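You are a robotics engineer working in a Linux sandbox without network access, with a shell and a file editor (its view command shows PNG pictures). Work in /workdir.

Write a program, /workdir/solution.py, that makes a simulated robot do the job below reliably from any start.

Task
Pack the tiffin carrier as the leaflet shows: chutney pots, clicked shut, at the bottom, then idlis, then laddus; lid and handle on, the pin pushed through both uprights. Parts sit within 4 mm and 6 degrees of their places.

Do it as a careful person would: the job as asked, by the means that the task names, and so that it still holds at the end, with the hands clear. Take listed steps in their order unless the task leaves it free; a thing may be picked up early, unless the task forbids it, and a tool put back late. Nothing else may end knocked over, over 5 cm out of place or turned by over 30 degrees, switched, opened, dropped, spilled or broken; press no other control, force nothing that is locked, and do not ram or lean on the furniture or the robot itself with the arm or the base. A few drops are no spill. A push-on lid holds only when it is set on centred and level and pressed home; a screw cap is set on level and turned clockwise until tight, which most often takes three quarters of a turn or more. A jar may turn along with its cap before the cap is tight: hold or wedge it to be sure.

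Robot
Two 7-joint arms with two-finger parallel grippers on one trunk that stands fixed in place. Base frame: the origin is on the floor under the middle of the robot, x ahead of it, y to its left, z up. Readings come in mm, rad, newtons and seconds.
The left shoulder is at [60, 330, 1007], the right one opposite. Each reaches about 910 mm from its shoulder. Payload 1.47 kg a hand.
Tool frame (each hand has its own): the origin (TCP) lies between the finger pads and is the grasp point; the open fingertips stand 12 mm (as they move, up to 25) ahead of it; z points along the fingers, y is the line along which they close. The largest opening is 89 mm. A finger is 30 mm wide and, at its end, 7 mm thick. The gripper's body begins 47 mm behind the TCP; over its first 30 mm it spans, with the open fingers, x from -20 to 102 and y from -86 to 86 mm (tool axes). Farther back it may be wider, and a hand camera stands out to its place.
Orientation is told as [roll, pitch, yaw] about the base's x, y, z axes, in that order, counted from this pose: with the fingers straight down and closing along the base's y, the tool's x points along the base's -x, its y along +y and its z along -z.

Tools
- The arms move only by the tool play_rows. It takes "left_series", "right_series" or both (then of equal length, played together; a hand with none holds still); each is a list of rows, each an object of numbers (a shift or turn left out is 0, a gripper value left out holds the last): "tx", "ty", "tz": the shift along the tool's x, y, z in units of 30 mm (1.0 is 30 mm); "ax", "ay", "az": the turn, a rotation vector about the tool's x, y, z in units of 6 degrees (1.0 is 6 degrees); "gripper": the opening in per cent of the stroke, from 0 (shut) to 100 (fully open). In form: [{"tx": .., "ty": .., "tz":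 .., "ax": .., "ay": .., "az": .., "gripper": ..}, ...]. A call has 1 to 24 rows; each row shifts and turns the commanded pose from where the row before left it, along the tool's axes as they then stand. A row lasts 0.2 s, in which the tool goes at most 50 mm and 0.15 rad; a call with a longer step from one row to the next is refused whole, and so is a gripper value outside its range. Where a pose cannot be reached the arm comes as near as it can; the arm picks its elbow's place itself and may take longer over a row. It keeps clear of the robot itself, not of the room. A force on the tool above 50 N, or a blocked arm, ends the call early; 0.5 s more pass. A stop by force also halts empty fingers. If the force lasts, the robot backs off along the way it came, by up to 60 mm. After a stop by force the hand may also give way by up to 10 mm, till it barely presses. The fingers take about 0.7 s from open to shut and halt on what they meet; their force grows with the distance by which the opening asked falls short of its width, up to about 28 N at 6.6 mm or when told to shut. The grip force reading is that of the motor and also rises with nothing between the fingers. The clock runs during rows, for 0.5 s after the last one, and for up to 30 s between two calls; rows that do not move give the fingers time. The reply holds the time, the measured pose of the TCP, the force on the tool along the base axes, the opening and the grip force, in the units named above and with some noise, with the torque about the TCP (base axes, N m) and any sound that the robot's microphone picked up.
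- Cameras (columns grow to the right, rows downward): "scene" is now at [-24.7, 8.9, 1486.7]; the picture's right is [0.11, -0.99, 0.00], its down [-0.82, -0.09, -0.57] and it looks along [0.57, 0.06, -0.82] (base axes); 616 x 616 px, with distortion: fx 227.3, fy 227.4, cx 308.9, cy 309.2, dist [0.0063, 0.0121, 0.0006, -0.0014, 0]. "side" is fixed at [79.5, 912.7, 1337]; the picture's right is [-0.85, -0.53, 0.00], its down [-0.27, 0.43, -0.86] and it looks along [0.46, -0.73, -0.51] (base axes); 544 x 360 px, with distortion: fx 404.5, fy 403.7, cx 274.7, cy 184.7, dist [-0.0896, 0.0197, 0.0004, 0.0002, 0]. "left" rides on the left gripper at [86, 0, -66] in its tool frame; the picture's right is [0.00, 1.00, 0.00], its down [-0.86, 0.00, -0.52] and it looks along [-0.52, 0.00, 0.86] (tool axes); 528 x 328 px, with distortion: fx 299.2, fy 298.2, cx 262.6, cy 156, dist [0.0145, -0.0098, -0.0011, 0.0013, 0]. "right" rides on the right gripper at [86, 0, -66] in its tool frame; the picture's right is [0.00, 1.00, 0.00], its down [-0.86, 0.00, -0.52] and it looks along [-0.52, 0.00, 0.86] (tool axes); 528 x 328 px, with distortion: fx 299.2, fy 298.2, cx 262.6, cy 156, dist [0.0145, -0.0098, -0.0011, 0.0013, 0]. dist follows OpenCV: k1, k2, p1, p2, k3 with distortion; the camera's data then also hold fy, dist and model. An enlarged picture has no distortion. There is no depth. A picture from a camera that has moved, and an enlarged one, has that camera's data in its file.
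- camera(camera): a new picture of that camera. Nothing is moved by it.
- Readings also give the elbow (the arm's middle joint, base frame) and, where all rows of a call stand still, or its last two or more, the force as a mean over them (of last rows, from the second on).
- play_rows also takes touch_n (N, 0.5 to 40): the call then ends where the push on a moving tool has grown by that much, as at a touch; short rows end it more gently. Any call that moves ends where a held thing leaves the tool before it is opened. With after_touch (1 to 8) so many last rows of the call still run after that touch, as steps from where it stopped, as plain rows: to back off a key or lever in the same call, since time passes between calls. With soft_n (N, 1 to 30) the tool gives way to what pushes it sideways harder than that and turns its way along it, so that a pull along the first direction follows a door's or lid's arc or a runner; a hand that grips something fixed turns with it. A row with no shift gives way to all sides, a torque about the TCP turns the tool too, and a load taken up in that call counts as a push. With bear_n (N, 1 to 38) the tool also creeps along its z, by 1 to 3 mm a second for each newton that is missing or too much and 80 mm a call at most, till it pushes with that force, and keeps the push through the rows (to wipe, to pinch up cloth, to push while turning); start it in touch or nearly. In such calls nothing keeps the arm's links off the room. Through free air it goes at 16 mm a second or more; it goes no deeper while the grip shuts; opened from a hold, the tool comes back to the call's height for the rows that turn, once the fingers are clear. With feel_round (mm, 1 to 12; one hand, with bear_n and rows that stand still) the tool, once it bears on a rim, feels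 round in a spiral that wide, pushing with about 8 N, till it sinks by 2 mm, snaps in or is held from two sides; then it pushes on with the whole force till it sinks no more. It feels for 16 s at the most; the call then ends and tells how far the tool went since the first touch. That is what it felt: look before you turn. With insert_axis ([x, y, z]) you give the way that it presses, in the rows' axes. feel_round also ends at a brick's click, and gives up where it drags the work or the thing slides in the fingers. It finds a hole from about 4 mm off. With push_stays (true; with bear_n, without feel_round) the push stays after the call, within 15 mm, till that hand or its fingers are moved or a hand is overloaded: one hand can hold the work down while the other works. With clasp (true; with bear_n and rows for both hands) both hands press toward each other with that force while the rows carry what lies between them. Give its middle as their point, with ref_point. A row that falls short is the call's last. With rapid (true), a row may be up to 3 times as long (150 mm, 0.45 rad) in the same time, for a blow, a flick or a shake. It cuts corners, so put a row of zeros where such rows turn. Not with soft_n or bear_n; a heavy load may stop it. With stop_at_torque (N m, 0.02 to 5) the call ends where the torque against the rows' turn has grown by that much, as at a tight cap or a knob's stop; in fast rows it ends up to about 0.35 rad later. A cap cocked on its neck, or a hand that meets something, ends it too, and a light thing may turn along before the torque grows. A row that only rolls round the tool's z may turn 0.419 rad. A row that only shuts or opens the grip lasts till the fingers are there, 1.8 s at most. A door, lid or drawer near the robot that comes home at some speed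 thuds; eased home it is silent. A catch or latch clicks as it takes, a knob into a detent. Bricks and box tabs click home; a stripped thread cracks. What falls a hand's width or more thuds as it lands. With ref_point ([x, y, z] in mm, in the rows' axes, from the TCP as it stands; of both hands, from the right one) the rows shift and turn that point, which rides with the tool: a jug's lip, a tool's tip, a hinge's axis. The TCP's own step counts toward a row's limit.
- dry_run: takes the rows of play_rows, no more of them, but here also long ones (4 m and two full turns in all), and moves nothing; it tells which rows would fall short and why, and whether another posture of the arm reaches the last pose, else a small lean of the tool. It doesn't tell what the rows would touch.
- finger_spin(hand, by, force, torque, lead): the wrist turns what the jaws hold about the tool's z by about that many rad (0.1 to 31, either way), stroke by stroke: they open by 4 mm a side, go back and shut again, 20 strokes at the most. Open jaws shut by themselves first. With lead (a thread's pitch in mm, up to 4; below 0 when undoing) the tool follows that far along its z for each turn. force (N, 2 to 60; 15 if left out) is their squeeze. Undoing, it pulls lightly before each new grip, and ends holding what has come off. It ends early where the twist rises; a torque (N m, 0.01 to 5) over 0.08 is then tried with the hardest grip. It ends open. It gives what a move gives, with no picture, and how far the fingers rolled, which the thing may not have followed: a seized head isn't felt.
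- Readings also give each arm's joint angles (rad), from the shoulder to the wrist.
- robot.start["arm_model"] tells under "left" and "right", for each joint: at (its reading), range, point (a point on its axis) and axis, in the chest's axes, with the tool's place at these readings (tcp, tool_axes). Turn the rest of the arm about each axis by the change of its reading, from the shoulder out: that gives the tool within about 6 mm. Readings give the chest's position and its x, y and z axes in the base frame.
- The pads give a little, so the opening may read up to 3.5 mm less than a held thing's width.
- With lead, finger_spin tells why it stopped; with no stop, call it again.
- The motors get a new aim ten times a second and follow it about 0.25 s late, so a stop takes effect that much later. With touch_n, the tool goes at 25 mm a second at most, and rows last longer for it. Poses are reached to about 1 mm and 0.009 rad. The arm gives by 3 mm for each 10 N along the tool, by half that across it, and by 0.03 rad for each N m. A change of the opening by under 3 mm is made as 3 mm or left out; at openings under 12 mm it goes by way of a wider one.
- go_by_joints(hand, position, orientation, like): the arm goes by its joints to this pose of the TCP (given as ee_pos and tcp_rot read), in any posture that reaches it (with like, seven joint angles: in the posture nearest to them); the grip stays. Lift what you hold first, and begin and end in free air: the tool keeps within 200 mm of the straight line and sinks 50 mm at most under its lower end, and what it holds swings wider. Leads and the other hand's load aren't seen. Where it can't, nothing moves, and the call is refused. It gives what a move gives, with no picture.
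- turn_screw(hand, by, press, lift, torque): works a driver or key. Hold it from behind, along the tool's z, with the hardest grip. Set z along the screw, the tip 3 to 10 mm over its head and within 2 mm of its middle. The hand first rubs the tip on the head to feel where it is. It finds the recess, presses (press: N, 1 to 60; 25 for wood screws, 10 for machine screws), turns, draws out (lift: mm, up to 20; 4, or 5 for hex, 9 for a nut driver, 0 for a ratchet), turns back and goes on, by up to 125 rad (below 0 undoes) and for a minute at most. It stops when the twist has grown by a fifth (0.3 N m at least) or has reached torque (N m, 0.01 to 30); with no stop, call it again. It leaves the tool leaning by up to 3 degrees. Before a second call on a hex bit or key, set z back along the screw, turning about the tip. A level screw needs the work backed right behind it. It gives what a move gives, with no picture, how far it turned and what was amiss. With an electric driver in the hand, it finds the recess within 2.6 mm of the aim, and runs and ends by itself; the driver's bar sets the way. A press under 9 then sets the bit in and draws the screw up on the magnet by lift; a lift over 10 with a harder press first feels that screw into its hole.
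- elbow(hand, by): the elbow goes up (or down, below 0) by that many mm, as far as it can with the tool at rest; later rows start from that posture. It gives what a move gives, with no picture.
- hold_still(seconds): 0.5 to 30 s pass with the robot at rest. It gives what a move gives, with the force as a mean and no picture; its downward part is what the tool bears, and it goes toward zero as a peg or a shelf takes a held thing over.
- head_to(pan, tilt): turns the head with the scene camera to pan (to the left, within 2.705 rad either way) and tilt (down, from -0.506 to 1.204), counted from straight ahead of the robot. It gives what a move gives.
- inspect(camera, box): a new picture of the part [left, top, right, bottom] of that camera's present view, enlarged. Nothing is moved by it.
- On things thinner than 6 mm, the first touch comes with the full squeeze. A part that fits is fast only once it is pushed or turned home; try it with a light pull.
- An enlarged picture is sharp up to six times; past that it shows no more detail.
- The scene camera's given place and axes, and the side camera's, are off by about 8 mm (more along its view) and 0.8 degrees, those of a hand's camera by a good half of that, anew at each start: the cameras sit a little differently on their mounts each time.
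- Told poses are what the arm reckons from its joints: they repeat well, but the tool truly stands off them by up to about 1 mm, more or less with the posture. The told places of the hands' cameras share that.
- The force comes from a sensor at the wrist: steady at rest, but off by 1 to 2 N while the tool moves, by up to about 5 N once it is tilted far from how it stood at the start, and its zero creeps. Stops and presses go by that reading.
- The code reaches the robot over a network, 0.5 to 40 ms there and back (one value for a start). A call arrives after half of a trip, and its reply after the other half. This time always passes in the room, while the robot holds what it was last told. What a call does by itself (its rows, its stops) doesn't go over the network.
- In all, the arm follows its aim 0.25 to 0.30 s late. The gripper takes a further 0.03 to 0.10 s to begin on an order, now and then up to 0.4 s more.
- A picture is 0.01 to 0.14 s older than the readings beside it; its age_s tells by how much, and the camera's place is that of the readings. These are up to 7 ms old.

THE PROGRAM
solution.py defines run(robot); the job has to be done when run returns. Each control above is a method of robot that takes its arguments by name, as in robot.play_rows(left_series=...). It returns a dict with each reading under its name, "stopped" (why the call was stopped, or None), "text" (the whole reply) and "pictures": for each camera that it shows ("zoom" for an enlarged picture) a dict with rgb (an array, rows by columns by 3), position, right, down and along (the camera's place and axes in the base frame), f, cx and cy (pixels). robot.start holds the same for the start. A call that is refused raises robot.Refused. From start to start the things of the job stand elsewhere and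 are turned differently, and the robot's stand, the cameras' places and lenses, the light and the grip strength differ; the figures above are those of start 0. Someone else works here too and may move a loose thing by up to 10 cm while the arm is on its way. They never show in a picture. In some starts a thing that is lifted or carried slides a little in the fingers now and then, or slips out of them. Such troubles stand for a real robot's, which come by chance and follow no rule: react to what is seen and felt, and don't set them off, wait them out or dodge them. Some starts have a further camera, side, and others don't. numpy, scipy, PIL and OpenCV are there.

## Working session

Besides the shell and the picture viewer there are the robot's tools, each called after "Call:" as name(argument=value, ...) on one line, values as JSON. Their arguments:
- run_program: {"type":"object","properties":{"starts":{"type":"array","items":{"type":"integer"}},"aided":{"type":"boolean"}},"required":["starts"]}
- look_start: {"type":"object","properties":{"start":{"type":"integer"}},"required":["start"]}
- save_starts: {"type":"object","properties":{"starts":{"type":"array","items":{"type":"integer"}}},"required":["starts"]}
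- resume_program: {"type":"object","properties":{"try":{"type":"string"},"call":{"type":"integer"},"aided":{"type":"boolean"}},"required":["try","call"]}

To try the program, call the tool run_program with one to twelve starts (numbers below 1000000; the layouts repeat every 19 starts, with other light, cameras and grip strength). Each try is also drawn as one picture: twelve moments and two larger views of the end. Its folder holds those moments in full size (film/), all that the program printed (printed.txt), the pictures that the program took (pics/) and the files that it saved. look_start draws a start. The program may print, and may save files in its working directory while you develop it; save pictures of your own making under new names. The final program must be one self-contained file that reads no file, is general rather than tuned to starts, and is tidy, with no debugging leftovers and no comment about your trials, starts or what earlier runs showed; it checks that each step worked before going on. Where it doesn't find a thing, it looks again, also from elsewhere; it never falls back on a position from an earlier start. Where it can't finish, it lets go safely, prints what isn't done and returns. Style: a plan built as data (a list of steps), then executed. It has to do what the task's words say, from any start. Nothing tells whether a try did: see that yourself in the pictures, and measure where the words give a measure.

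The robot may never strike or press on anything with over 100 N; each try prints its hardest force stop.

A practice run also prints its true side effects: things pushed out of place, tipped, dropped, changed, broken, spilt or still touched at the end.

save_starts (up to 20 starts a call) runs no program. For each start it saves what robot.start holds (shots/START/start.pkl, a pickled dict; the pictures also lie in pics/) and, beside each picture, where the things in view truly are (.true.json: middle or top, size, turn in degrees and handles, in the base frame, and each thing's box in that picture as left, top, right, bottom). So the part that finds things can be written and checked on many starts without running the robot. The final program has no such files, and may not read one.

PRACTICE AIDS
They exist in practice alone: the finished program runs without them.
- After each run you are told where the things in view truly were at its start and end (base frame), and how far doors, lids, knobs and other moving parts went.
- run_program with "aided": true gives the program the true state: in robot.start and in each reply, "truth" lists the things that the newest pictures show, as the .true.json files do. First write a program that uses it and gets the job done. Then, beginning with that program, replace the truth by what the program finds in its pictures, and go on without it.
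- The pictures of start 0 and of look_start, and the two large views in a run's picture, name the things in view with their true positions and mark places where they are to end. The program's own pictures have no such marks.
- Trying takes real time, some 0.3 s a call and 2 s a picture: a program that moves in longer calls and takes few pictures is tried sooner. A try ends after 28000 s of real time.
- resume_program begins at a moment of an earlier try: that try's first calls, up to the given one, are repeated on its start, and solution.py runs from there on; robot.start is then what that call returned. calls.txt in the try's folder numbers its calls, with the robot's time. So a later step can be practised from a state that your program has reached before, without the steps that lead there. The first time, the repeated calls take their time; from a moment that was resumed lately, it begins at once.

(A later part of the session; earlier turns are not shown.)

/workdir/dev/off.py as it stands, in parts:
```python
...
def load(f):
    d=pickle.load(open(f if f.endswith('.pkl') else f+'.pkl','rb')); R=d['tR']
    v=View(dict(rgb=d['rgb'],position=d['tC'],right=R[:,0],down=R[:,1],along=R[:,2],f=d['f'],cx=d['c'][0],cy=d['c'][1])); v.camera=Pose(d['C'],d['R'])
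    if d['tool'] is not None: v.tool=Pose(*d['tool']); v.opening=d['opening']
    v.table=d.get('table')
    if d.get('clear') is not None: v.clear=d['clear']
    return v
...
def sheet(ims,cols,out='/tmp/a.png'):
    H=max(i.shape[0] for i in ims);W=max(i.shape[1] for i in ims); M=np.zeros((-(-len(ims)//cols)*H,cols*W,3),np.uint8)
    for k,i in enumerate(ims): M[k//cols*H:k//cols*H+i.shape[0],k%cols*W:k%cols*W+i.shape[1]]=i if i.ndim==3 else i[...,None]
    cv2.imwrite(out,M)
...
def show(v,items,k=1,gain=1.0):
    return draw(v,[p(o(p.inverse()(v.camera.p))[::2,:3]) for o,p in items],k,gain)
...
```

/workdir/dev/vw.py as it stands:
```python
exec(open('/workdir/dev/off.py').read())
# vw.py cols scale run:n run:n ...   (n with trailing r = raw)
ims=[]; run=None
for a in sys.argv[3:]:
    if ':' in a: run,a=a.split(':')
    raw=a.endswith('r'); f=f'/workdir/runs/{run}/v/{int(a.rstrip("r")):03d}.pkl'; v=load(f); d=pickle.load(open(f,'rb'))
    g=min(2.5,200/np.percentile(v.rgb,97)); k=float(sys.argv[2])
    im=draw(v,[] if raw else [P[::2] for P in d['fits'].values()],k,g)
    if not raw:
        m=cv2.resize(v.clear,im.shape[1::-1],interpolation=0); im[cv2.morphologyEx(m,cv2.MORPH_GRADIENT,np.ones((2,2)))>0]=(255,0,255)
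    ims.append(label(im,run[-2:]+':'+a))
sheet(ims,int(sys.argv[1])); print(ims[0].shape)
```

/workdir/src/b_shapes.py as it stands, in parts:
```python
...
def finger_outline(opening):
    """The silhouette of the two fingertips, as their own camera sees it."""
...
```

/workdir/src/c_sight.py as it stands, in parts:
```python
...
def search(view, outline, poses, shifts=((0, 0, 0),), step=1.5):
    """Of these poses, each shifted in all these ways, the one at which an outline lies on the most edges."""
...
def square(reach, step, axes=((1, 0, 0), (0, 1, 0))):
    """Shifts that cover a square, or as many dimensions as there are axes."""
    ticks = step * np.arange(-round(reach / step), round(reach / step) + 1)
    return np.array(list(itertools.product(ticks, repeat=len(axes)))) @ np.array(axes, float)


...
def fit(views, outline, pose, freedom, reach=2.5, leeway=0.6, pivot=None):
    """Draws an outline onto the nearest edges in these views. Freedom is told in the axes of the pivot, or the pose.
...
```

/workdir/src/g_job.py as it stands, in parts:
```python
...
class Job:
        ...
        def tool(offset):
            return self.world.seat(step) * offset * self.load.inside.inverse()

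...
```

```bash
cd /workdir; cat src/g_job.py
```

```text
# ---------------------------------------------------------------- the job

ATTEMPTS = 7
CROSS = np.array([[0, 0, 0], [1, 0, 0], [-1, 0, 0], [0, 1, 0], [0, -1, 0]])
NUDGES = {"cap": 1.2 * CROSS, "tin": 1.6 * CROSS, "lid": 1.6 * CROSS, "handle": 1.4 * CROSS}    # tries round the aim
PIN_STANDOFF = 12.0                            # of its tip from the first upright, while it is lined up
PIN_PITCHES = (0.0, 0.0, -0.9, 0.9)            # tries with its tip a little higher and lower
CARRIER_TOP = block([-85, -60, 130], [180, 60, 190], 60)


@dataclass
class Load:
    """A thing in a hand."""
    arm: Arm
    thing: Thing
    inside: Pose                               # the thing in the tool frame

    @property
    def points(self):
        return self.inside(np.vstack(SOLIDS[self.thing.kind])[::5])


class Job:
    """The robot at its table. The public methods are the actions of the plan."""

    def __init__(self, robot):
        readings = dict(robot.start)
        self.arms = [Arm(robot, readings, side) for side in ("left", "right")]
        self.eyes, self.world, self.load = Eyes(robot), None, None
        self.tries = collections.Counter()     # how often each step has been begun
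        self.poses = collections.defaultdict(list)                  # the tool poses at which each step has been tried
        self.placed = {}                       # for each step, the thing that was let go at its place
        self.done = set()

    # ---- moving about

    def _load_of(self, arm):
        return self.load.points if self.load and self.load.arm is arm else None

    def _fly(self, arm, goal, opening=None):
        """Goes up, across over everything, and down to a pose."""
        world = self.world
        here, there = (arm.within_reach(max(pose, cruising(world, pose, self._load_of(arm)), key=lambda p: p.p[2]))
                       for pose in (arm.aim, goal))
        arm.drive(arm.reachable_route(here))
        arm.roam(off_wall(world, arm, here), off_wall(world, arm, there), opening=opening)
        arm.roam(there, goal)

    def _park(self, arm):
        home = np.array([380.0, np.sign(arm.shoulder[1]) * 340.0, 1200.0])
        if np.linalg.norm(arm.pose.p - home) < 30.0:
            return
        if self.world is None and abs(arm.aim.p[1]) > 450.0:
            arm.swing_up(home[2] + 60.0)       # the hand may hang over the wall beside the table, or behind it
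        goal = tool_pose(home, 120.0 if arm.twist(arm.pose) < 0 else 240.0)
        if self.world:
            self._fly(arm, goal)
        else:
            arm.roam(goal)

    def _travel(self, arm, goal, opening=None):
        """Goes to a pose, with the other arm out of the way."""
        for other in self.arms:
            if other is not arm:
                self._park(other)
        if apart(arm.aim.p, goal.p) < 12.0 and arm.aim.angle_to(goal) < 8.0:
            arm.go(goal, opening=opening)
        else:
            self._fly(arm, goal, opening)

    def _hover(self, arm, tool, higher=0.0, opening=None):
        """Goes to the height of passage over a tool pose."""
        self._travel(arm, arm.within_reach(cruising(self.world, tool, self._load_of(arm)).raised(higher)), opening)

    def clear_hands(self, _step=None):
        for arm in self.arms[::-1]:
            self._park(arm)

    # ---- looking

    def look_at_table(self, step):
        """Calibrates the cameras and finds the things."""
        self.world = None
        self.eyes.mounting.clear()
        self.clear_hands()
        tiles = [self.eyes.by_head(strip) for strip in TABLE_STRIPS]
        self.eyes.learn_tint("scene", tiles)
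        front = table_top(tiles, TABLE_HEIGHT)[:, 0].min()
        middle = np.array([np.clip(front + 170.0, 430.0, 530.0) + 25.0 * ((self.tries[step] - 1) % 3), 60.0, TABLE_HEIGHT])
        views, heights = [], []
        for arm in self.arms:
            seen, height = self.eyes.calibrate(arm, middle + [0, np.sign(arm.shoulder[1]) * 235.0, 0])
            views, heights = views + seen[::2], heights + [height]
            self._park(arm)
        middle[2] = np.mean(heights)
        self.eyes.mounting["scene"] = calibrate_head(tiles, views, middle)
        self.world = World(table_top(tiles, middle[2]))
        self.world.take_in(tiles)
        self._look_around(*SIGNS)
        if not self.world.packed("frame"):
            raise Trouble("the frame was not found")

    def _look_around(self, *kinds):
        """Looks for missing things with the hand cameras, all over the table."""
        world = self.world
        front, right = world.top[:, :2].min(0)
        for x, y in ((330, 120), (330, 450), (130, 450), (130, 120), (130, -100), (130, right + 220), (330, right + 220), (330, -100)):
            if any(world.missing[kind] for kind in kinds):
                for arm, pose in vantages(world, [self.arms[int(y < 0)]], [front + x, y, world.z], 380.0, leans=(20, 0))[:1]:
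                    self._travel(arm, pose, STROKE)
                    world.take_in([self.eyes.by_hand(arm)])

    def _survey(self):
        """Finds the carrier and all loose things anew, from the head."""
        self.clear_hands()
        world, tiles = self.world, [self.eyes.by_head(strip) for strip in TABLE_STRIPS]
        frame, world.things = world.frame, world.loose("leaflet") + world.packed()
        if not world.measure_carrier(tiles, 9.0):
            if world.packed("tin"):
                world.measure_carrier(tiles, 110.0, 45.0)
            else:
                world.things.remove(frame)     # the bare frame is told from the lid and the tins by the scan
        world.take_in(tiles)
        if not world.packed():
            world.things.append(frame)
        self._face_frame()

    def _face_frame(self):
        """The frame looks the same from both ends; its x is taken to point to the side of the pin's knob."""
        frame = self.world.frame
        if not self.world.packed("pot") and abs(wrap(frame.pose.yaw - CARRIER_YAW)) > 90.0:
            frame.pose = frame.pose * standing([0, 0, 0], 180.0)

    def _picture(self, arm, clouds, margin):
        """A hand camera's picture of these solids, with the hand's load left out."""
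        view = self.eyes.by_hand(arm, surround(clouds, margin))
        if self._load_of(arm) is not None:
            view.hide([(view.tool * self.load.inside)(cloud) for cloud in SOLIDS[self.load.thing.kind]], 1.5)
        return view

    def _look_at_carrier(self, arm, reach=7.0, turn=4.0):
        """Measures the carrier from where the hand is. Returns the picture."""
        world = self.world
        clouds = [world.tier.pose(circle(TIN_OUTER, TIN_HEIGHT if world.tier.kind == "tin" else 4.0, 1.0))]
        if arm.pose.p[2] > world.skyline:
            clouds.append(world.frame.pose(block([-64, -8, 170], [64, 8, 180])))
        view = self._picture(arm, clouds, reach)
        if not world.measure_carrier([view], reach, turn):
            raise Trouble("the carrier is not where it was")
        return view

    def _overlook(self, step):
        """Measures the carrier from above, from another side at each try of the step. Returns the picture."""
        choice = vantages(self.world, self.arms, self.world.frame.pose.p + 120.0 * UP, 260.0)
        arm, pose = choice[2 * (self.tries[step] - 1) % max(len(choice), 1)]
        self._travel(arm, pose, STROKE)
        return self._look_at_carrier(arm)

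    def _find(self, arm, thing, reach=8.0, turn=6.0):
        """Measures a thing from where the hand is. Returns whether it was there."""
        return self.world.find(self._picture(arm, thing.solids, reach + 6.0), thing, reach, turn)

    def _measure_load(self):
        """Checks that the load is still held, and looks how a hard one sits in the fingers. Returns whether it slid."""
        load = self.load
        kind, grip = load.thing.kind, GRIPS[load.thing.kind]
        if not self._holding():
            raise Trouble(f"the {kind} slipped from the fingers")
        if kind in FOOD:
            return False
        view = self.eyes.by_hand(load.arm, surround([load.arm.pose(load.points)], 6.0))
        pivot = standing(view.tool([0, 0, tip_ahead(grip.width) - grip.tips]), tool_angles(view.tool)[0])
        pose, sureness = in_fingers(view, kind, view.tool * load.inside, pivot)
        if sureness < 0.22:
            raise Trouble(f"the {kind} is not in the fingers as it should be")
        before, load.inside = load.inside, view.tool.inverse() * pose
        return load.inside.p[2] - before.p[2] > 2.0 or load.inside.angle_to(before) > 3.0

    # ---- taking and giving

    def _close(self, arm, kind):
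        """Shuts the fingers on a thing: fully on a hard one, and on food till they just hold it."""
        width = GRIPS[kind].width
        if kind not in FOOD:
            arm.grip(0.0, wait=1)
            if abs(arm.width - width) > (2.0 if kind == "frame" else 3.5):
                raise Trouble(f"the fingers did not close on the {kind}")
            return
        asked = width - 2.0
        for _ in range(8):
            arm.grip(asked, wait=3)
            squeeze = self._steady_squeeze(arm)
            if squeeze > (0.6 if arm.width - asked > 0.8 else 1.05):       # jaws that fall short by a millimetre press hard
                return
            asked -= np.clip(1.0 - squeeze / 1.6, 0.35, 1.0)
            arm.grip(asked + 9.0)              # the fingers make no step as small as that
        raise Trouble(f"the fingers did not find the {kind}")

    @staticmethod
    def _steady_squeeze(arm):
        """The grip force, once two readings agree."""
        readings = []
        while len(readings) < 2 or (abs(readings[-1] - readings[-2]) > 0.6 and len(readings) < 5):
            arm.rest()
            readings.append(arm.squeeze)
        return np.mean(readings[-2:])

    def _holding(self):
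        arm, kind = self.load.arm, self.load.thing.kind
        if kind in FOOD:
            return arm.squeeze > 0.6 or self._steady_squeeze(arm) > 0.3
        return arm.squeeze > 0.5 and arm.width > GRIPS[kind].width - 4.0

    def _grasp(self, move):
        arm, thing = move.arm, move.thing
        self._travel(arm, (thing.pose * move.grasp).raised(LIFT), move.opening)
        if not self._find(arm, thing):
            raise Trouble(f"the {thing.kind} is not where it was")
        goal = thing.pose * move.grasp
        if arm.feel(goal, via=[goal.raised(LIFT - 8.0)]) > 2.5:
            raise Trouble(f"the fingers met something on their way to the {thing.kind}")
        self._close(arm, thing.kind)
        inside = arm.pose.inverse() * thing.pose
        inside.p[1] = move.grasp.inverse().p[1]                  # the fingers have centred it
        self.load, thing.packed = Load(arm, thing, inside), thing.packed and thing.kind in SMALL

    def _pick(self, move):
        self._grasp(move)
        move.arm.go(move.arm.aim.raised(LIFT), speed=120.0)
        if not self._holding():
            raise Trouble(f"the {move.thing.kind} slipped from the fingers")

    def _let_go(self, height):
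        """Lets go of the load, which rests at that height, and lifts the hand off."""
        load, self.load = self.load, None
        pose, load.thing.packed = load.arm.pose * load.inside, load.thing in self.placed.values()
        self.world.note(load.thing, standing([*pose.p[:2], height], pose.yaw))
        load.arm.grip(load.arm.width + GRIPS[load.thing.kind].release, wait=1)
        load.arm.go(load.arm.within_reach(load.arm.aim.raised(LIFT)), speed=120.0)

    def _set_down(self, place):
        """Sets the load down at a place where it can stand."""
        arm, soft = self.load.arm, self.load.thing.kind in FOOD
        goal = place * self.load.inside.inverse()
        self._travel(arm, goal.raised(LIFT))
        arm.feel(goal, 2.5 if soft else 4.0, beyond=0.0 if soft else 3.0)
        self._let_go(place.p[2])

    def empty_hands(self):
        """Lifts the hands out of where they are, and puts back what they hold."""
        for arm in self.arms:
            arm.aim = arm.pose
            if self.world and self.world.packed() and arm.aim.p[2] < self.world.skyline + 20.0:
                if self._load_of(arm) is None and arm.squeeze > 0.5:
                    arm.grip(arm.width + 6.0, wait=1)
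                arm.follow(arm.route(arm.within_reach(arm.aim.raised(30.0)), speed=80.0))
        if self.load and self._holding():
            self._set_down(self.load.thing.pose)
        self.load = None

    def recover(self):
        """Gets ready for another try."""
        self.empty_hands()
        if self.world and self.world.packed():
            self._survey()

    # ---- standing the carrier

    def stand_carrier(self, _step):
        """Carries the frame, with what is in it, to where both hands can work on it."""
        world, goal = self.world, carrier_spot(self.world, self.arms)
        if apart(goal.p, world.frame.pose.p) > 1.0 or abs(wrap(goal.yaw - world.frame.pose.yaw, 180)) > 8.0:
            for looked in (False, True):
                plan = plan_carry(world, self.arms, goal)
                if plan is None:
                    raise Trouble("no hand can carry the frame")
                arm, hold, way = plan
                self._hover(arm, way[0] * hold, 0.0 if looked else 30.0, GRIPS["frame"].room)
                self._look_at_carrier(arm)
            start = world.frame.pose * hold
            if arm.feel(start, via=[start.raised(36.0)]) > 2.5:
                raise Trouble("the fingers met something on their way to the upright")
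            self._close(arm, "frame")
            try:
                arm.drive(arm.route(start.raised(6.0), speed=20.0) + [(pose * hold).raised(6.0) for pose in way[1:]])
            finally:
                arm.feel(arm.aim.raised(start.p[2] - arm.aim.p[2] - 1.0), beyond=6.0)
                arm.grip(GRIPS["frame"].room, wait=1)
                moved = arm.pose * hold.inverse()
                world.move_carrier(world.frame, standing([*moved.p[:2], world.z], moved.yaw))
            self._hover(arm, arm.aim, 30.0)
            self._look_at_carrier(arm, 9.0, 8.0)
        self._face_frame()

    # ---- packing

    def _choose(self, step, arms):
        """The easiest way for one of these arms to do a step; a thing that is out of reach is fetched first."""
        world, seat = self.world, self.world.seat(step)
        if step not in self.placed and not world.loose(step.kind):
            self._look_around(step.kind)
        things = [self.placed[step]] if step in self.placed else world.loose(step.kind)
        if not things:
            raise Trouble(f"no {step.kind} was found")
        things.sort(key=lambda thing: apart(thing.pose.p, seat.p))
        for thing in things:
            if move := plan_move(world, arms, thing, seat, self.poses[step]):
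                self.poses[step] += [thing.pose * move.grasp, seat * move.spin * move.grasp]
                return move
        for place in free_spots(world, self.arms, things[0])[:12:3] if step not in self.placed else ():
            fetch = plan_move(world, self.arms, things[0], place)
            if fetch and plan_move(world, arms, Thing(step.kind, place * fetch.spin), seat):
                self._pick(fetch)
                self._set_down(place * fetch.spin)
                if move := plan_move(world, arms, things[0], seat):
                    return move
        if not world.packed("lid"):
            self.stand_carrier(step)
        raise Trouble(f"no hand can bring the {step.kind} to its place")

    def _aim(self, step, move):
        """The tool's pose that puts the load in its place."""
        seat = self.world.seat(step)
        if step.kind == "cap" and not (pot := self.world.pot_at(seat)).shut:
            seat = Pose([*self.world.room_for_cap(pot), seat.p[2]], seat.R)
        return seat * move.spin * self.load.inside.inverse()

    def _sight(self, step, move):
        """Measures the load and its place from where the hand is."""
        arm, world = move.arm, self.world
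        if self._measure_load() and step.kind in SMALL and self.tries[step] < 4:
            raise Trouble(f"the {step.kind} slid in the fingers")
        self._look_at_carrier(arm)
        if step.kind == "cap" and arm.pose.p[2] < world.skyline and not (pot := world.pot_at(world.seat(step))).shut:
            self._find(arm, pot, 3.0, 0.0)
        if clearance(self._aim(step, move), hand_boxes(round(arm.width)), np.vstack(world.frame.solids)) < -1.0:
            raise Trouble(f"the {step.kind} has turned in the fingers too far for the hand to pass the uprights")

    def _lower(self, step, move):
        """Lowers the load into its place, trying a little aside where it rests too high. Returns whether it is down."""
        arm, seat, via = move.arm, self._aim(step, move), []
        if step.kind in SMALL:
            inward, clear = self.world.inward(step.kind, self.world.seat(step)), SOLIDS[step.kind][0][:, 2].max() + 3.0
            arm.settle(seat.raised(LIFT - 5.0).shifted(inward))
            via = [seat.raised(clear + 4.0).shifted(inward), seat.raised(clear)]
        if step.kind in FOOD:                  # it may hang a little lower in the light grip
            return arm.feel(seat.raised(0.5), 2.5, via=via) < 6.5
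        for nudge in NUDGES.get(step.kind, CROSS[:1]):
            goal = seat.shifted(turned(tool_angles(seat)[0]) @ nudge)
            if not via:
                arm.settle(goal.raised(arm.aim.p[2] - goal.p[2]))
            short, via = arm.feel(goal, beyond=6.0, via=via), []
            if short < 3.0 or (step.kind in SMALL and short > 9.0):
                return short < 3.0
            arm.go(arm.aim.raised(6.0), speed=60.0)
        return False

    def _snap_shut(self, arm, cap):
        """Presses a cap that lies on its pot home with the shut fingers. Returns whether it clicked."""
        yaw, lean, _ = tool_angles(arm.aim)
        tool = tool_pose(cap.pose([0, 0, CAP_HEIGHT]), yaw, lean) * Pose([np.clip(2.0 * lean, -10, 10), 0, -tip_ahead(0.0)])
        self._travel(arm, tool.raised(LIFT), 0.0)
        snapped = -5.0 < arm.feel(tool, beyond=6.0) < 3.5 and arm.press(28.0)
        arm.go(arm.aim.raised(LIFT), speed=120.0)
        return snapped

    def _release(self, step):
        """Lets go of the load at the step's place."""
        self.placed[step] = self.load.thing
        self._let_go(self.world.seat(step).p[2])

    def _bring(self, step):
        """Takes a thing to the step's place; a cap is clicked shut there."""
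        world, move = self.world, self._choose(step, self.arms)
        arm = move.arm
        if step.kind not in SMALL:
            self._hover(arm, world.seat(step) * move.spin * move.grasp, 25.0, 60.0)
            self._look_at_carrier(arm)
        self._pick(move)
        for _ in range(2):
            self._hover(arm, self._aim(step, move))
            self._sight(step, move)
            if step.kind in SMALL:
                self._travel(arm, self._aim(step, move).raised(LIFT))
                self._sight(step, move)
            if self._lower(step, move):
                break
        else:
            raise Trouble(f"the {step.kind} does not go down into its place")
        if step.kind == "cap":
            pot = world.pot_at(world.seat(step))
            pot.shut = pot.shut or arm.press(20.0)
            self._release(step)
            pot.shut = pot.shut or self._snap_shut(arm, move.thing)
        else:
            self._release(step)

    def _near_seat(self, step):
        """Whether a step's thing is near enough to its place; later tries may use up more of the 4 mm."""
        pose, seat = self.placed[step].pose, self.world.seat(step)
        askew = 0.0 if step.kind in ROUND else abs(wrap(pose.yaw - seat.yaw, 180))
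        return apart(pose.p, seat.p) < min(2.75 + 0.25 * self.tries[step], 3.9) and askew < 5.0

    def _in_place(self, step):
        """Looks whether the step's thing sits in its place. Its neighbours' steps are undone where they do not."""
        world, thing, view = self.world, self.placed[step], self._overlook(step)
        for other, neighbour in self.placed.items():
            if other is not step and neighbour in world.contents and world.find(view, neighbour, needed=0.45):
                if not self._near_seat(other):
                    self.done.discard(other)
        if thing is world.tier:
            if step.kind == "tin":
                world.measure_lugs(view)
        elif not (world.find(view, thing) or step.kind in SMALL and world.find(view, thing, reach=None)):
            if step.kind in SMALL or not thing.packed:
                del self.placed[step]
                world.things = [other for other in world.things if other is not thing]
            return False
        thing.checked = self._near_seat(step) and (step.kind != "cap" or world.pot_at(world.seat(step)).shut)
        return thing.checked

    def pack(self, step):
        """Sees to it that a thing sits in its place in the carrier."""
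        world = self.world
        if step.kind in SMALL and step not in self.placed and self.tries[step] > 1 and world.missing[step.kind]:
            self.placed[step] = Thing(step.kind, world.seat(step), packed=True)        # it may have fallen into the tin
            world.things.append(self.placed[step])
        if step in self.placed and self._in_place(step):
            return
        if step.kind in SMALL or step not in self.placed or self.tries[step] > 2:      # a large part first gets another look
            self._bring(step)
            if self._in_place(step):
                return
        raise Trouble(f"the {step.kind} is not seen to sit in its place")

    # ---- the pin

    def _watch(self, from_above):
        """A picture of the carrier's top, from the left hand or else from the head; the carrier is measured in it."""
        world, (watcher, holder) = self.world, self.arms
        hand = [holder.pose(block(*corners, 8.0)) for corners in hand_boxes(round(holder.width))]
        frame, top = world.frame.pose, world.frame.pose(CARRIER_TOP)
        if from_above:
            choice = vantages(world, [watcher], frame([30, 0, HOLE_HEIGHT]), 300.0, range(180, 281, 20), (0, 15, 30))
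            choice = [pose for _, pose in choice if clearance(pose, hand_boxes(STROKE), np.vstack(hand)) > 15.0]
            if not choice:
                raise Trouble("the left hand finds no place to watch the pin from")
            self._fly(watcher, min(choice, key=lambda pose: abs((frame.inverse() * pose)(LENS.p)[1]) // 40.0), STROKE)
            view = self.eyes.by_hand(watcher, top)
        self._park(watcher)
        view = (view if from_above else self.eyes.by_head(top)).without(hand)
        if not world.measure_carrier([view], 8.0):
            raise Trouble("the carrier is not where it was")
        return view

    def _measure_pin(self):
        """Checks from the side that the pin has not tipped in the fingers, and measures from above how it lies in them."""
        load, view = self.load, self._watch(from_above=False)
        if not self._holding():
            raise Trouble("the pin slipped from the fingers")
        tool, pin = load.arm.pose, load.arm.pose * load.inside
        pins = [Pose(tool.p, pin.R @ turned(pitch=pitch) @ pin.R.T) * pin.shifted(-tool.p) for pitch in np.arange(-12, 12.1, 0.75)]
        level, tipped = (fit([view], shaft_outline, pose, (0, 0, 3, 0, 1, 0))
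                         for pose in (pin, search(view, shaft_outline, pins, square(6.0, 1.5, [UP]))))
        if tipped[0].angle_to(pin) > 3.0 and tipped[1] > level[1] + 0.15:
            load.inside = tool.inverse() * tipped[0]
            raise Trouble("the pin has tipped in the fingers")
        view = self._watch(from_above=True)
        pin = search(view, shaft_outline, spun(pin, 3.0, 0.5), square(3.0, 0.75, [pin.R[:, 1]]), 0.75)
        pin, support, _ = fit([view], pin_outline, pin, (0.3, 2, 0, 0, 0, 2), 1.5)
        if support < 0.25:
            raise Trouble("the pin is not seen clearly")
        load.inside = tool.inverse() * pin

    def _thread(self, arm, start, goal):
        """Pushes the pin gently to its goal, or draws it back if it meets something. Returns whether it is through."""
        length, along, free = np.linalg.norm(goal.p - start.p), unit(goal.p - start.p), arm.rest()
        holes = PIN_STANDOFF + np.array([0.0, 2 * UPRIGHT])
        depths = [depth for depth in np.arange(0, length, 1.5) if depth % 4.5 == 0 or np.abs(depth - holes).min() < 7.0]
        way, stops = [start.toward(goal, depth / length) for depth in [*depths, length]], [-np.inf]
        with contextlib.suppress(*FAULTS):
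            for _ in range(5):
                if not arm.follow([pose for pose in way if (pose.p - arm.pose.p) @ along > 0.5], touch_n=2.5):
                    self._watch(from_above=False)
                    return True
                push = (free - arm.rest()) @ along
                stops.append(arm.pose.p @ along)
                if push > 2.0 or stops[-1] < stops[-2] + 2.0:
                    break
        arm.go(start, speed=60.0)
        return False

    def _insert(self, step):
        """Takes the pin with the right hand and pushes it through, under the eye of the left."""
        def tool(offset):
            return self.world.seat(step) * offset * self.load.inside.inverse()

        arm, drawn = self.arms[1], Pose([step.spot.p[0] - PIN_TIP - UPRIGHT - PIN_STANDOFF, 0, 0])
        self._pick(self._choose(step, [arm]))
        self._hover(arm, tool(drawn), 25.0)
        self._watch(from_above=False)
        self._travel(arm, tool(drawn))
        for pitch in PIN_PITCHES:
            self._measure_pin()
            start = tool(drawn * Pose([0, 0, 0], turned(pitch=pitch)))
            lined_up = np.linalg.norm(start.p - arm.pose.p) < 5.0 and start.angle_to(arm.pose) < 3.0
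            arm.settle(start)
            if lined_up and self._thread(arm, start, tool(Pose([0, 0, 0]))):
                return self._release(step)
        raise Trouble("the pin does not go through the uprights")

    def _slide_pin(self, step):
        """Takes the pin that is in the uprights by its knob again, and slides it to its place."""
        arm, seat = self.arms[1], self.world.seat(step)
        move = self._choose(step, [arm])
        way = seat.R[:, 0] * ((seat.p - move.thing.pose.p) @ seat.R[:, 0])
        self._grasp(move)
        try:
            arm.feel(arm.aim.shifted(way), 3.0)
        finally:
            self._release(step)

    def lock(self, step):
        """Sees to it that the pin is through both uprights."""
        if step not in self.placed:
            self._insert(step)
        elif self.tries[step] % 2 and not self._near_seat(step):
            self._slide_pin(step)
        self._park(self.arms[1])
        view = self._watch(from_above=True).without(solids_of(self.world.packed("handle"))[1:2])
        seat, pin = self.world.seat(step), self.placed[step]
        pose = search(view, pin_outline, [seat], square(20.0, 1.5, [seat.R[:, 0]]))
        pin.pose, support, _ = fit([view], pin_outline, pose, (5, 1, 0, 0, 0, 1))
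        if support < 0.3 or not self._near_seat(step):
            raise Trouble("the pin is not seen to sit in its place")


# ---------------------------------------------------------------- the plan

@dataclass(frozen=True, eq=False)
class Step:
    name: str
    action: object
    kind: str = None
    spot: Pose = None                          # the thing's place in the frame


def tin(level):
    return Step(f"put tin {level + 1} in the frame", Job.pack, "tin", Pose([0, 0, FRAME_FLOOR + level * TIN_PITCH]))


def three(verb, kind, level, radius, over_floor=0.0):
    height = FRAME_FLOOR + level * TIN_PITCH + TIN_FLOOR + over_floor
    return [Step(f"{verb} {kind} {number}", Job.pack, kind, standing(radius * heading(azimuth) + height * UP, azimuth))
            for number, azimuth in enumerate((90, 210, 330), 1)]


PLAN = [
    Step("look at the table", Job.look_at_table),
    Step("stand the frame within reach", Job.stand_carrier),
    tin(0),
    *three("pack", "pot", 0, 29.6),
    *three("click on", "cap", 0, 29.6, POT_HEIGHT - 5.0),
    Step("stand the carrier within reach of the tray", Job.stand_carrier),
    tin(1),
    *three("pack", "idli", 1, 29.3),
    tin(2),
    *three("pack", "laddu", 2, 24.0),
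    Step("put the lid on", Job.pack, "lid", Pose([0, 0, 135.0])),
    Step("put the handle on", Job.pack, "handle", Pose([0, 0, 154.0])),
    Step("push the pin through", Job.lock, "pin", standing([82.2, 0, HOLE_HEIGHT], 180.0)),
    Step("clear the hands", Job.clear_hands),
]


def attempt(job, step, after_trouble):
    """Tries a step once. Returns whether it is done."""
    job.tries[step] += 1
    try:
        if after_trouble:
            job.recover()
        step.action(job, step)
    except FAULTS as fault:
        print(f"{step.name}: {fault}")
        return False
    job.done.add(step)
    return True


def carry_out(job, plan):
    """Works on the first step that is not done, till none is left or one has failed too often. Returns those left."""
    well = True
    while (left := [step for step in plan if step not in job.done]) and job.tries[left[0]] < ATTEMPTS:
        well = attempt(job, left[0], after_trouble=not well)
    return left


def run(robot):
    job = Job(robot)
    left = carry_out(job, PLAN)
    if not left:
        print("The carrier is packed.")
        return
    for action in (job.empty_hands, job.clear_hands):
        with contextlib.suppress(*FAULTS):
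            action()
    print("Not done:", "; ".join(step.name for step in left))
```

```bash
cd /workdir; grep -n "fit outline\|=====\|Trouble\|TROUBLE" runs/042_start57/log.txt | head -30 | cut -c1-200; grep -n "def finger_outline" -A22 src/b_shapes.py; grep -n "def finger_boxes" -A14 src/*.py; python3 dev/vw.py 2 1.3 042_start57:15r 36r 60r 81r
```

```text
1:===== 0 look at the table try 0 call 0 t 0 cpu 1
39:    fit outline [ 457.4  195.4 1004.6] yaw -119.9 tilt 0.1 d [ 1.3  1.2 -1.4] sup 0.84 share 1.00 
40:    fit outline [454.2 199.8 999.4] yaw -119.9 tilt 0.1 d [ 0.1 -0.  -0.1] sup 0.93 share 1.00 
69:    fit outline [ 450.   -74.9 1007.5] yaw 120.2 tilt 0.1 d [ 1.1 -0.7 -1.6] sup 0.40 share 1.00 
70:!!! TROUBLE a hand camera does not show its fingers clearly
71:===== 0 look at the table try 1 call 51 t 65.8 cpu 5
103:    fit outline [ 475.1  389.2 1005. ] yaw 119.8 tilt 0.1 d [-0.6  0.1 -0.8] sup 0.85 share 1.00 
104:    fit outline [480.4 389.7 999.8] yaw 119.8 tilt 0.1 d [-0.1 -0.1 -0.1] sup 0.94 share 1.00 
133:    fit outline [ 475.1 -275.1 1007.2] yaw -120.0 tilt 0.3 d [ 0.2  0.4 -0.5] sup 0.43 share 1.00 
134:!!! TROUBLE a hand camera does not show its fingers clearly
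135:===== 0 look at the table try 2 call 96 t 119.5 cpu 7
167:    fit outline [ 507.7  196.1 1004.5] yaw -120.0 tilt 0.5 d [ 0.2 -0.6 -0.8] sup 0.83 share 1.00 
168:    fit outline [504.5 200.5 999.3] yaw -120.0 tilt 0.5 d [ 0.1 -0.  -0.1] sup 0.94 share 1.00 
197:    fit outline [ 498.9  -73.7 1008.8] yaw 120.2 tilt 0.3 d [ 1.   0.2 -0.8] sup 0.42 share 1.00 
198:!!! TROUBLE a hand camera does not show its fingers clearly
199:===== 0 look at the table try 3 call 141 t 173.8 cpu 10
231:    fit outline [ 449.4  390.3 1003.9] yaw 119.9 tilt 0.2 d [-0.6  0.1 -0.9] sup 0.92 share 1.00 
232:    fit outline [454.8 390.9 998.9] yaw 119.9 tilt 0.2 d [-0.1 -0.1 -0. ] sup 0.96 share 1.00 
261:    fit outline [ 449.8 -272.4 1003.8] yaw -119.7 tilt 0.4 d [ 0.4  0.8 -0.2] sup 0.32 share 1.00 
262:!!! TROUBLE a hand camera does not show its fingers clearly
263:===== 0 look at the table try 4 call 186 t 227.6 cpu 12
295:    fit outline [ 484.2  196.5 1004.5] yaw -119.8 tilt 0.3 d [ 0.2 -0.5 -0.8] sup 0.83 share 1.00 
296:    fit outline [481.1 200.8 999.2] yaw -119.8 tilt 0.3 d [ 0.1 -0.1 -0.2] sup 0.94 share 1.00 
325:    fit outline [ 474.7  -75.1 1007.1] yaw 120.0 tilt 0.3 d [ 0.6 -0.1 -0.6] sup 0.33 share 1.00 
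326:!!! TROUBLE a hand camera does not show its fingers clearly
327:===== 0 look at the table try 5 call 231 t 281.6 cpu 15
359:    fit outline [ 499.1  391.7 1004.7] yaw 120.2 tilt 0.4 d [-1.   0.7  0.4] sup 0.88 share 1.00 
360:    fit outline [504.4 392.4 999.6] yaw 120.2 tilt 0.4 d [-0.1 -0.  -0.1] sup 0.97 share 1.00 
389:    fit outline [ 502.4 -264.  1000.4] yaw -119.7 tilt 0.1 d [-0.4 -0.6  0.7] sup 0.46 share 1.00 
390:!!! TROUBLE a hand camera does not show its fingers clearly
250:def finger_outline(opening):
251-    """The silhouette of the two fingertips, as their own camera sees it."""
252-    half, tip = opening / 2, tip_ahead(opening)
253-
254-    def plate(half_x, radius, end, y0, y1):
255-        flat = rounded_rectangle(half_x, 30.0, radius, 0.0)
256-        return np.vstack([np.column_stack([flat[:, 0], np.full(len(flat), y), flat[:, 1] + end - 30]) for y in (y0, y1)])
257-
258-    def outline(eye):
259-        rows = []
260-        for side in (-1, 1):
261-            rubber = contour(plate(15.0, 3.0, tip - 1, side * half, side * (half + 1.5)), eye)
262-            metal = contour(plate(16.0, 4.0, tip, side * (half + 1.5), side * (half + 6.5)), eye)
263-            rows.append(rubber[(np.abs(rubber[:, 1]) < half + 0.1) & (rubber[:, 2] > tip - 25)])
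264-            rows.append(metal[(np.abs(metal[:, 1]) > half + 1.6) & (metal[:, 2] > tip - 14)])
265-        return np.vstack(rows)
266-
267-    return outline
268-
269-
src/b_shapes.py:234:def finger_boxes(opening):
src/b_shapes.py-235-    """The moving parts of the gripper in the tool frame, each as its lowest and highest corner."""
src/b_shapes.py-236-    half, tip = opening / 2, tip_ahead(opening)
src/b_shapes.py-237-    parts = [(15.5, half, half + 6.7, tip - 40, tip), (8, half, half + 14, tip - 40, tip - 7),
src/b_shapes.py-238-             (14, half - 4, half + 17, tip - 56, tip - 38), (10, half, half + 28, tip - 66, tip - 52),
src/b_shapes.py-239-             (6, half, half + 46, tip - 84, tip - 62)]
src/b_shapes.py-240-    return np.array([[[-x, min(side * y0, side * y1), z0], [x, max(side * y0, side * y1), z1]]
src/b_shapes.py-241-                     for x, y0, y1, z0, z1 in parts for side in (-1, 1)])
src/b_shapes.py-242-
src/b_shapes.py-243-
src/b_shapes.py-244-BODY_BOXES = np.array([                        # the rest of the hand: body, flange, camera, its stalk, cable box
src/b_shapes.py-245-    [[-24, -52, -70], [29.5, 52, -49]], [[-27, -50, -90], [31, 50, -70]], [[-32, -48, -115], [33.5, 48, -90]],
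src/b_shapes.py-246-    [[-38, -46, -290], [38, 46, -115]], [[72, -15, -104], [110, 15, -65]], [[33, -12, -130], [85, 12, -88]],
src/b_shapes.py-247-    [[-59, -16, -120], [-33, 16, -83]]])
src/b_shapes.py-248-
(426, 686, 3)
```

View /tmp/a.png

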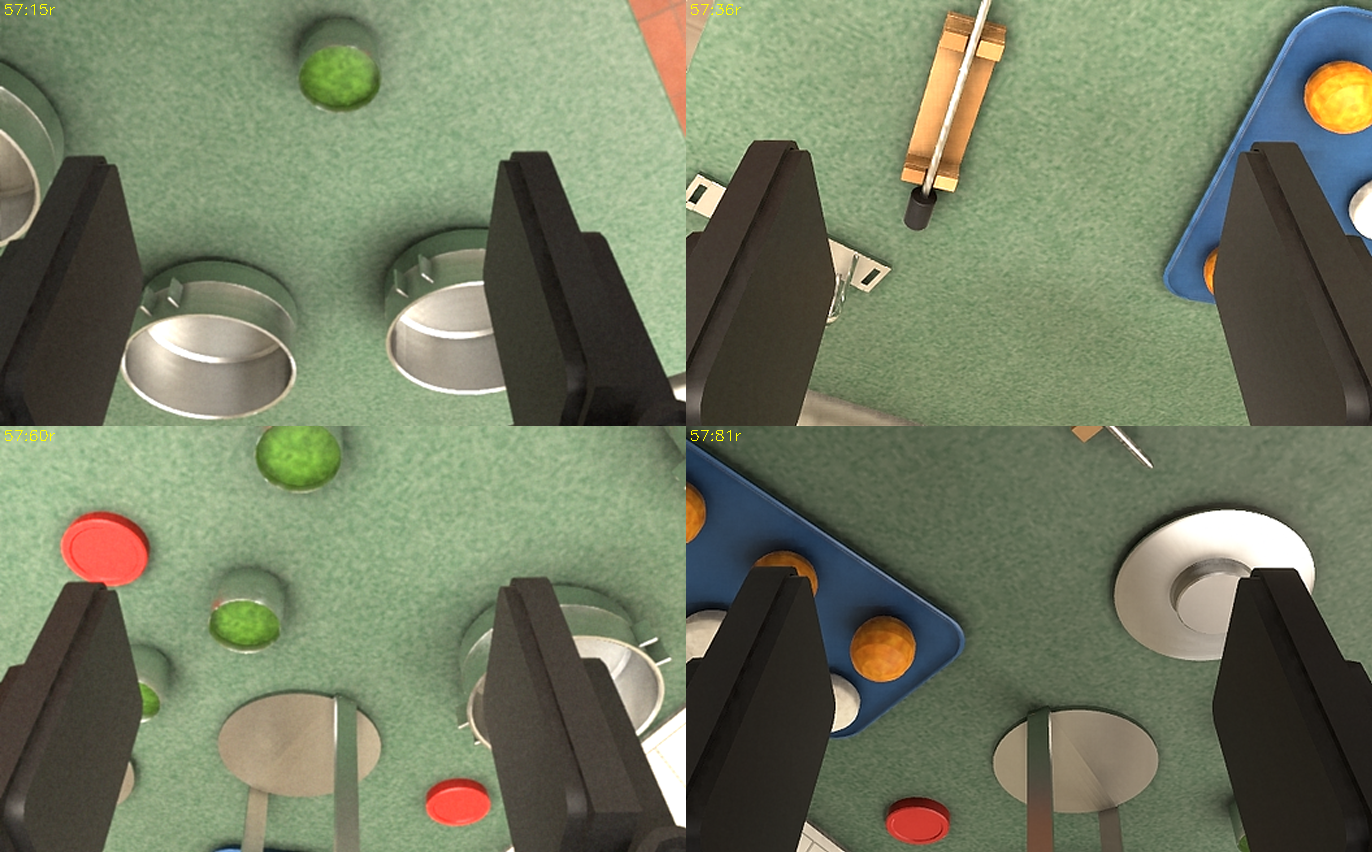

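```bash
cd /workdir; cat > /tmp/g1.py <<'E'
exec(open('/workdir/dev/off.py').read())
ims=[]
for n in (36,81):
    v=load(f'runs/042_start57/v/{n:03d}.pkl'); v.camera=v.told
    o=finger_outline(v.opening)
    for R,st in ((12,1.5),(21,1.5)):
        p=search(v,o,[v.tool],square(R,st,v.camera.R.T))
        q,s,sh=fit([v],o,p,(20,20,20,0,0,0),reach=1.5,leeway=0.3)
        print(n,R,v.camera.R.T@(p.p-v.tool.p),v.camera.R.T@(q.p-v.tool.p),s,v.f,v.centre)
        ims.append(show(v,[(o,q)],1.3,1.5))
    q,s,sh=fit([v],o,q,(20,20,20,3,3,3),reach=1.5,leeway=0.3); print(s, Rotation.from_matrix(v.camera.R.T@q.R@v.tool.R.T@v.camera.R).as_rotvec(degrees=True))
sheet(ims,2)
E
python3 /tmp/g1.py; grep -h "fit outline" runs/04[0-2]*/log.txt | awk '{print $(NF-2)}' | sort | uniq -c | head -20
```

```text
36 12 [ -3.   -1.5 -12. ] [ -2.4  -1.3 -10. ] 0.40296451161461 521.3 [262.1  27.9]
36 21 [ -0.  -3. -18.] [ -0.5  -3.  -16.9] 0.9199414474518997 521.3 [262.1  27.9]
0.9596177604682959 [ 0.3 -0.1  0.2]
81 12 [  1.5  -1.5 -10.5] [ 1.5 -1.4 -9.8] 0.42817245049172015 521.3 [262.1  27.9]
81 21 [ -0.  -3. -18.] [ -0.5  -2.9 -16.9] 0.9721268700783989 521.3 [262.1  27.9]
0.9661275856787073 [ 0.4 -0.2  0.2]
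      1 0.32
      1 0.33
      1 0.34
      1 0.40
      1 0.42
      1 0.43
      1 0.46
      1 0.82
      2 0.83
      1 0.84
      2 0.85
      1 0.86
      3 0.87
      3 0.88
      8 0.89
      6 0.90
      8 0.91
      7 0.92
     12 0.93
     17 0.94
```

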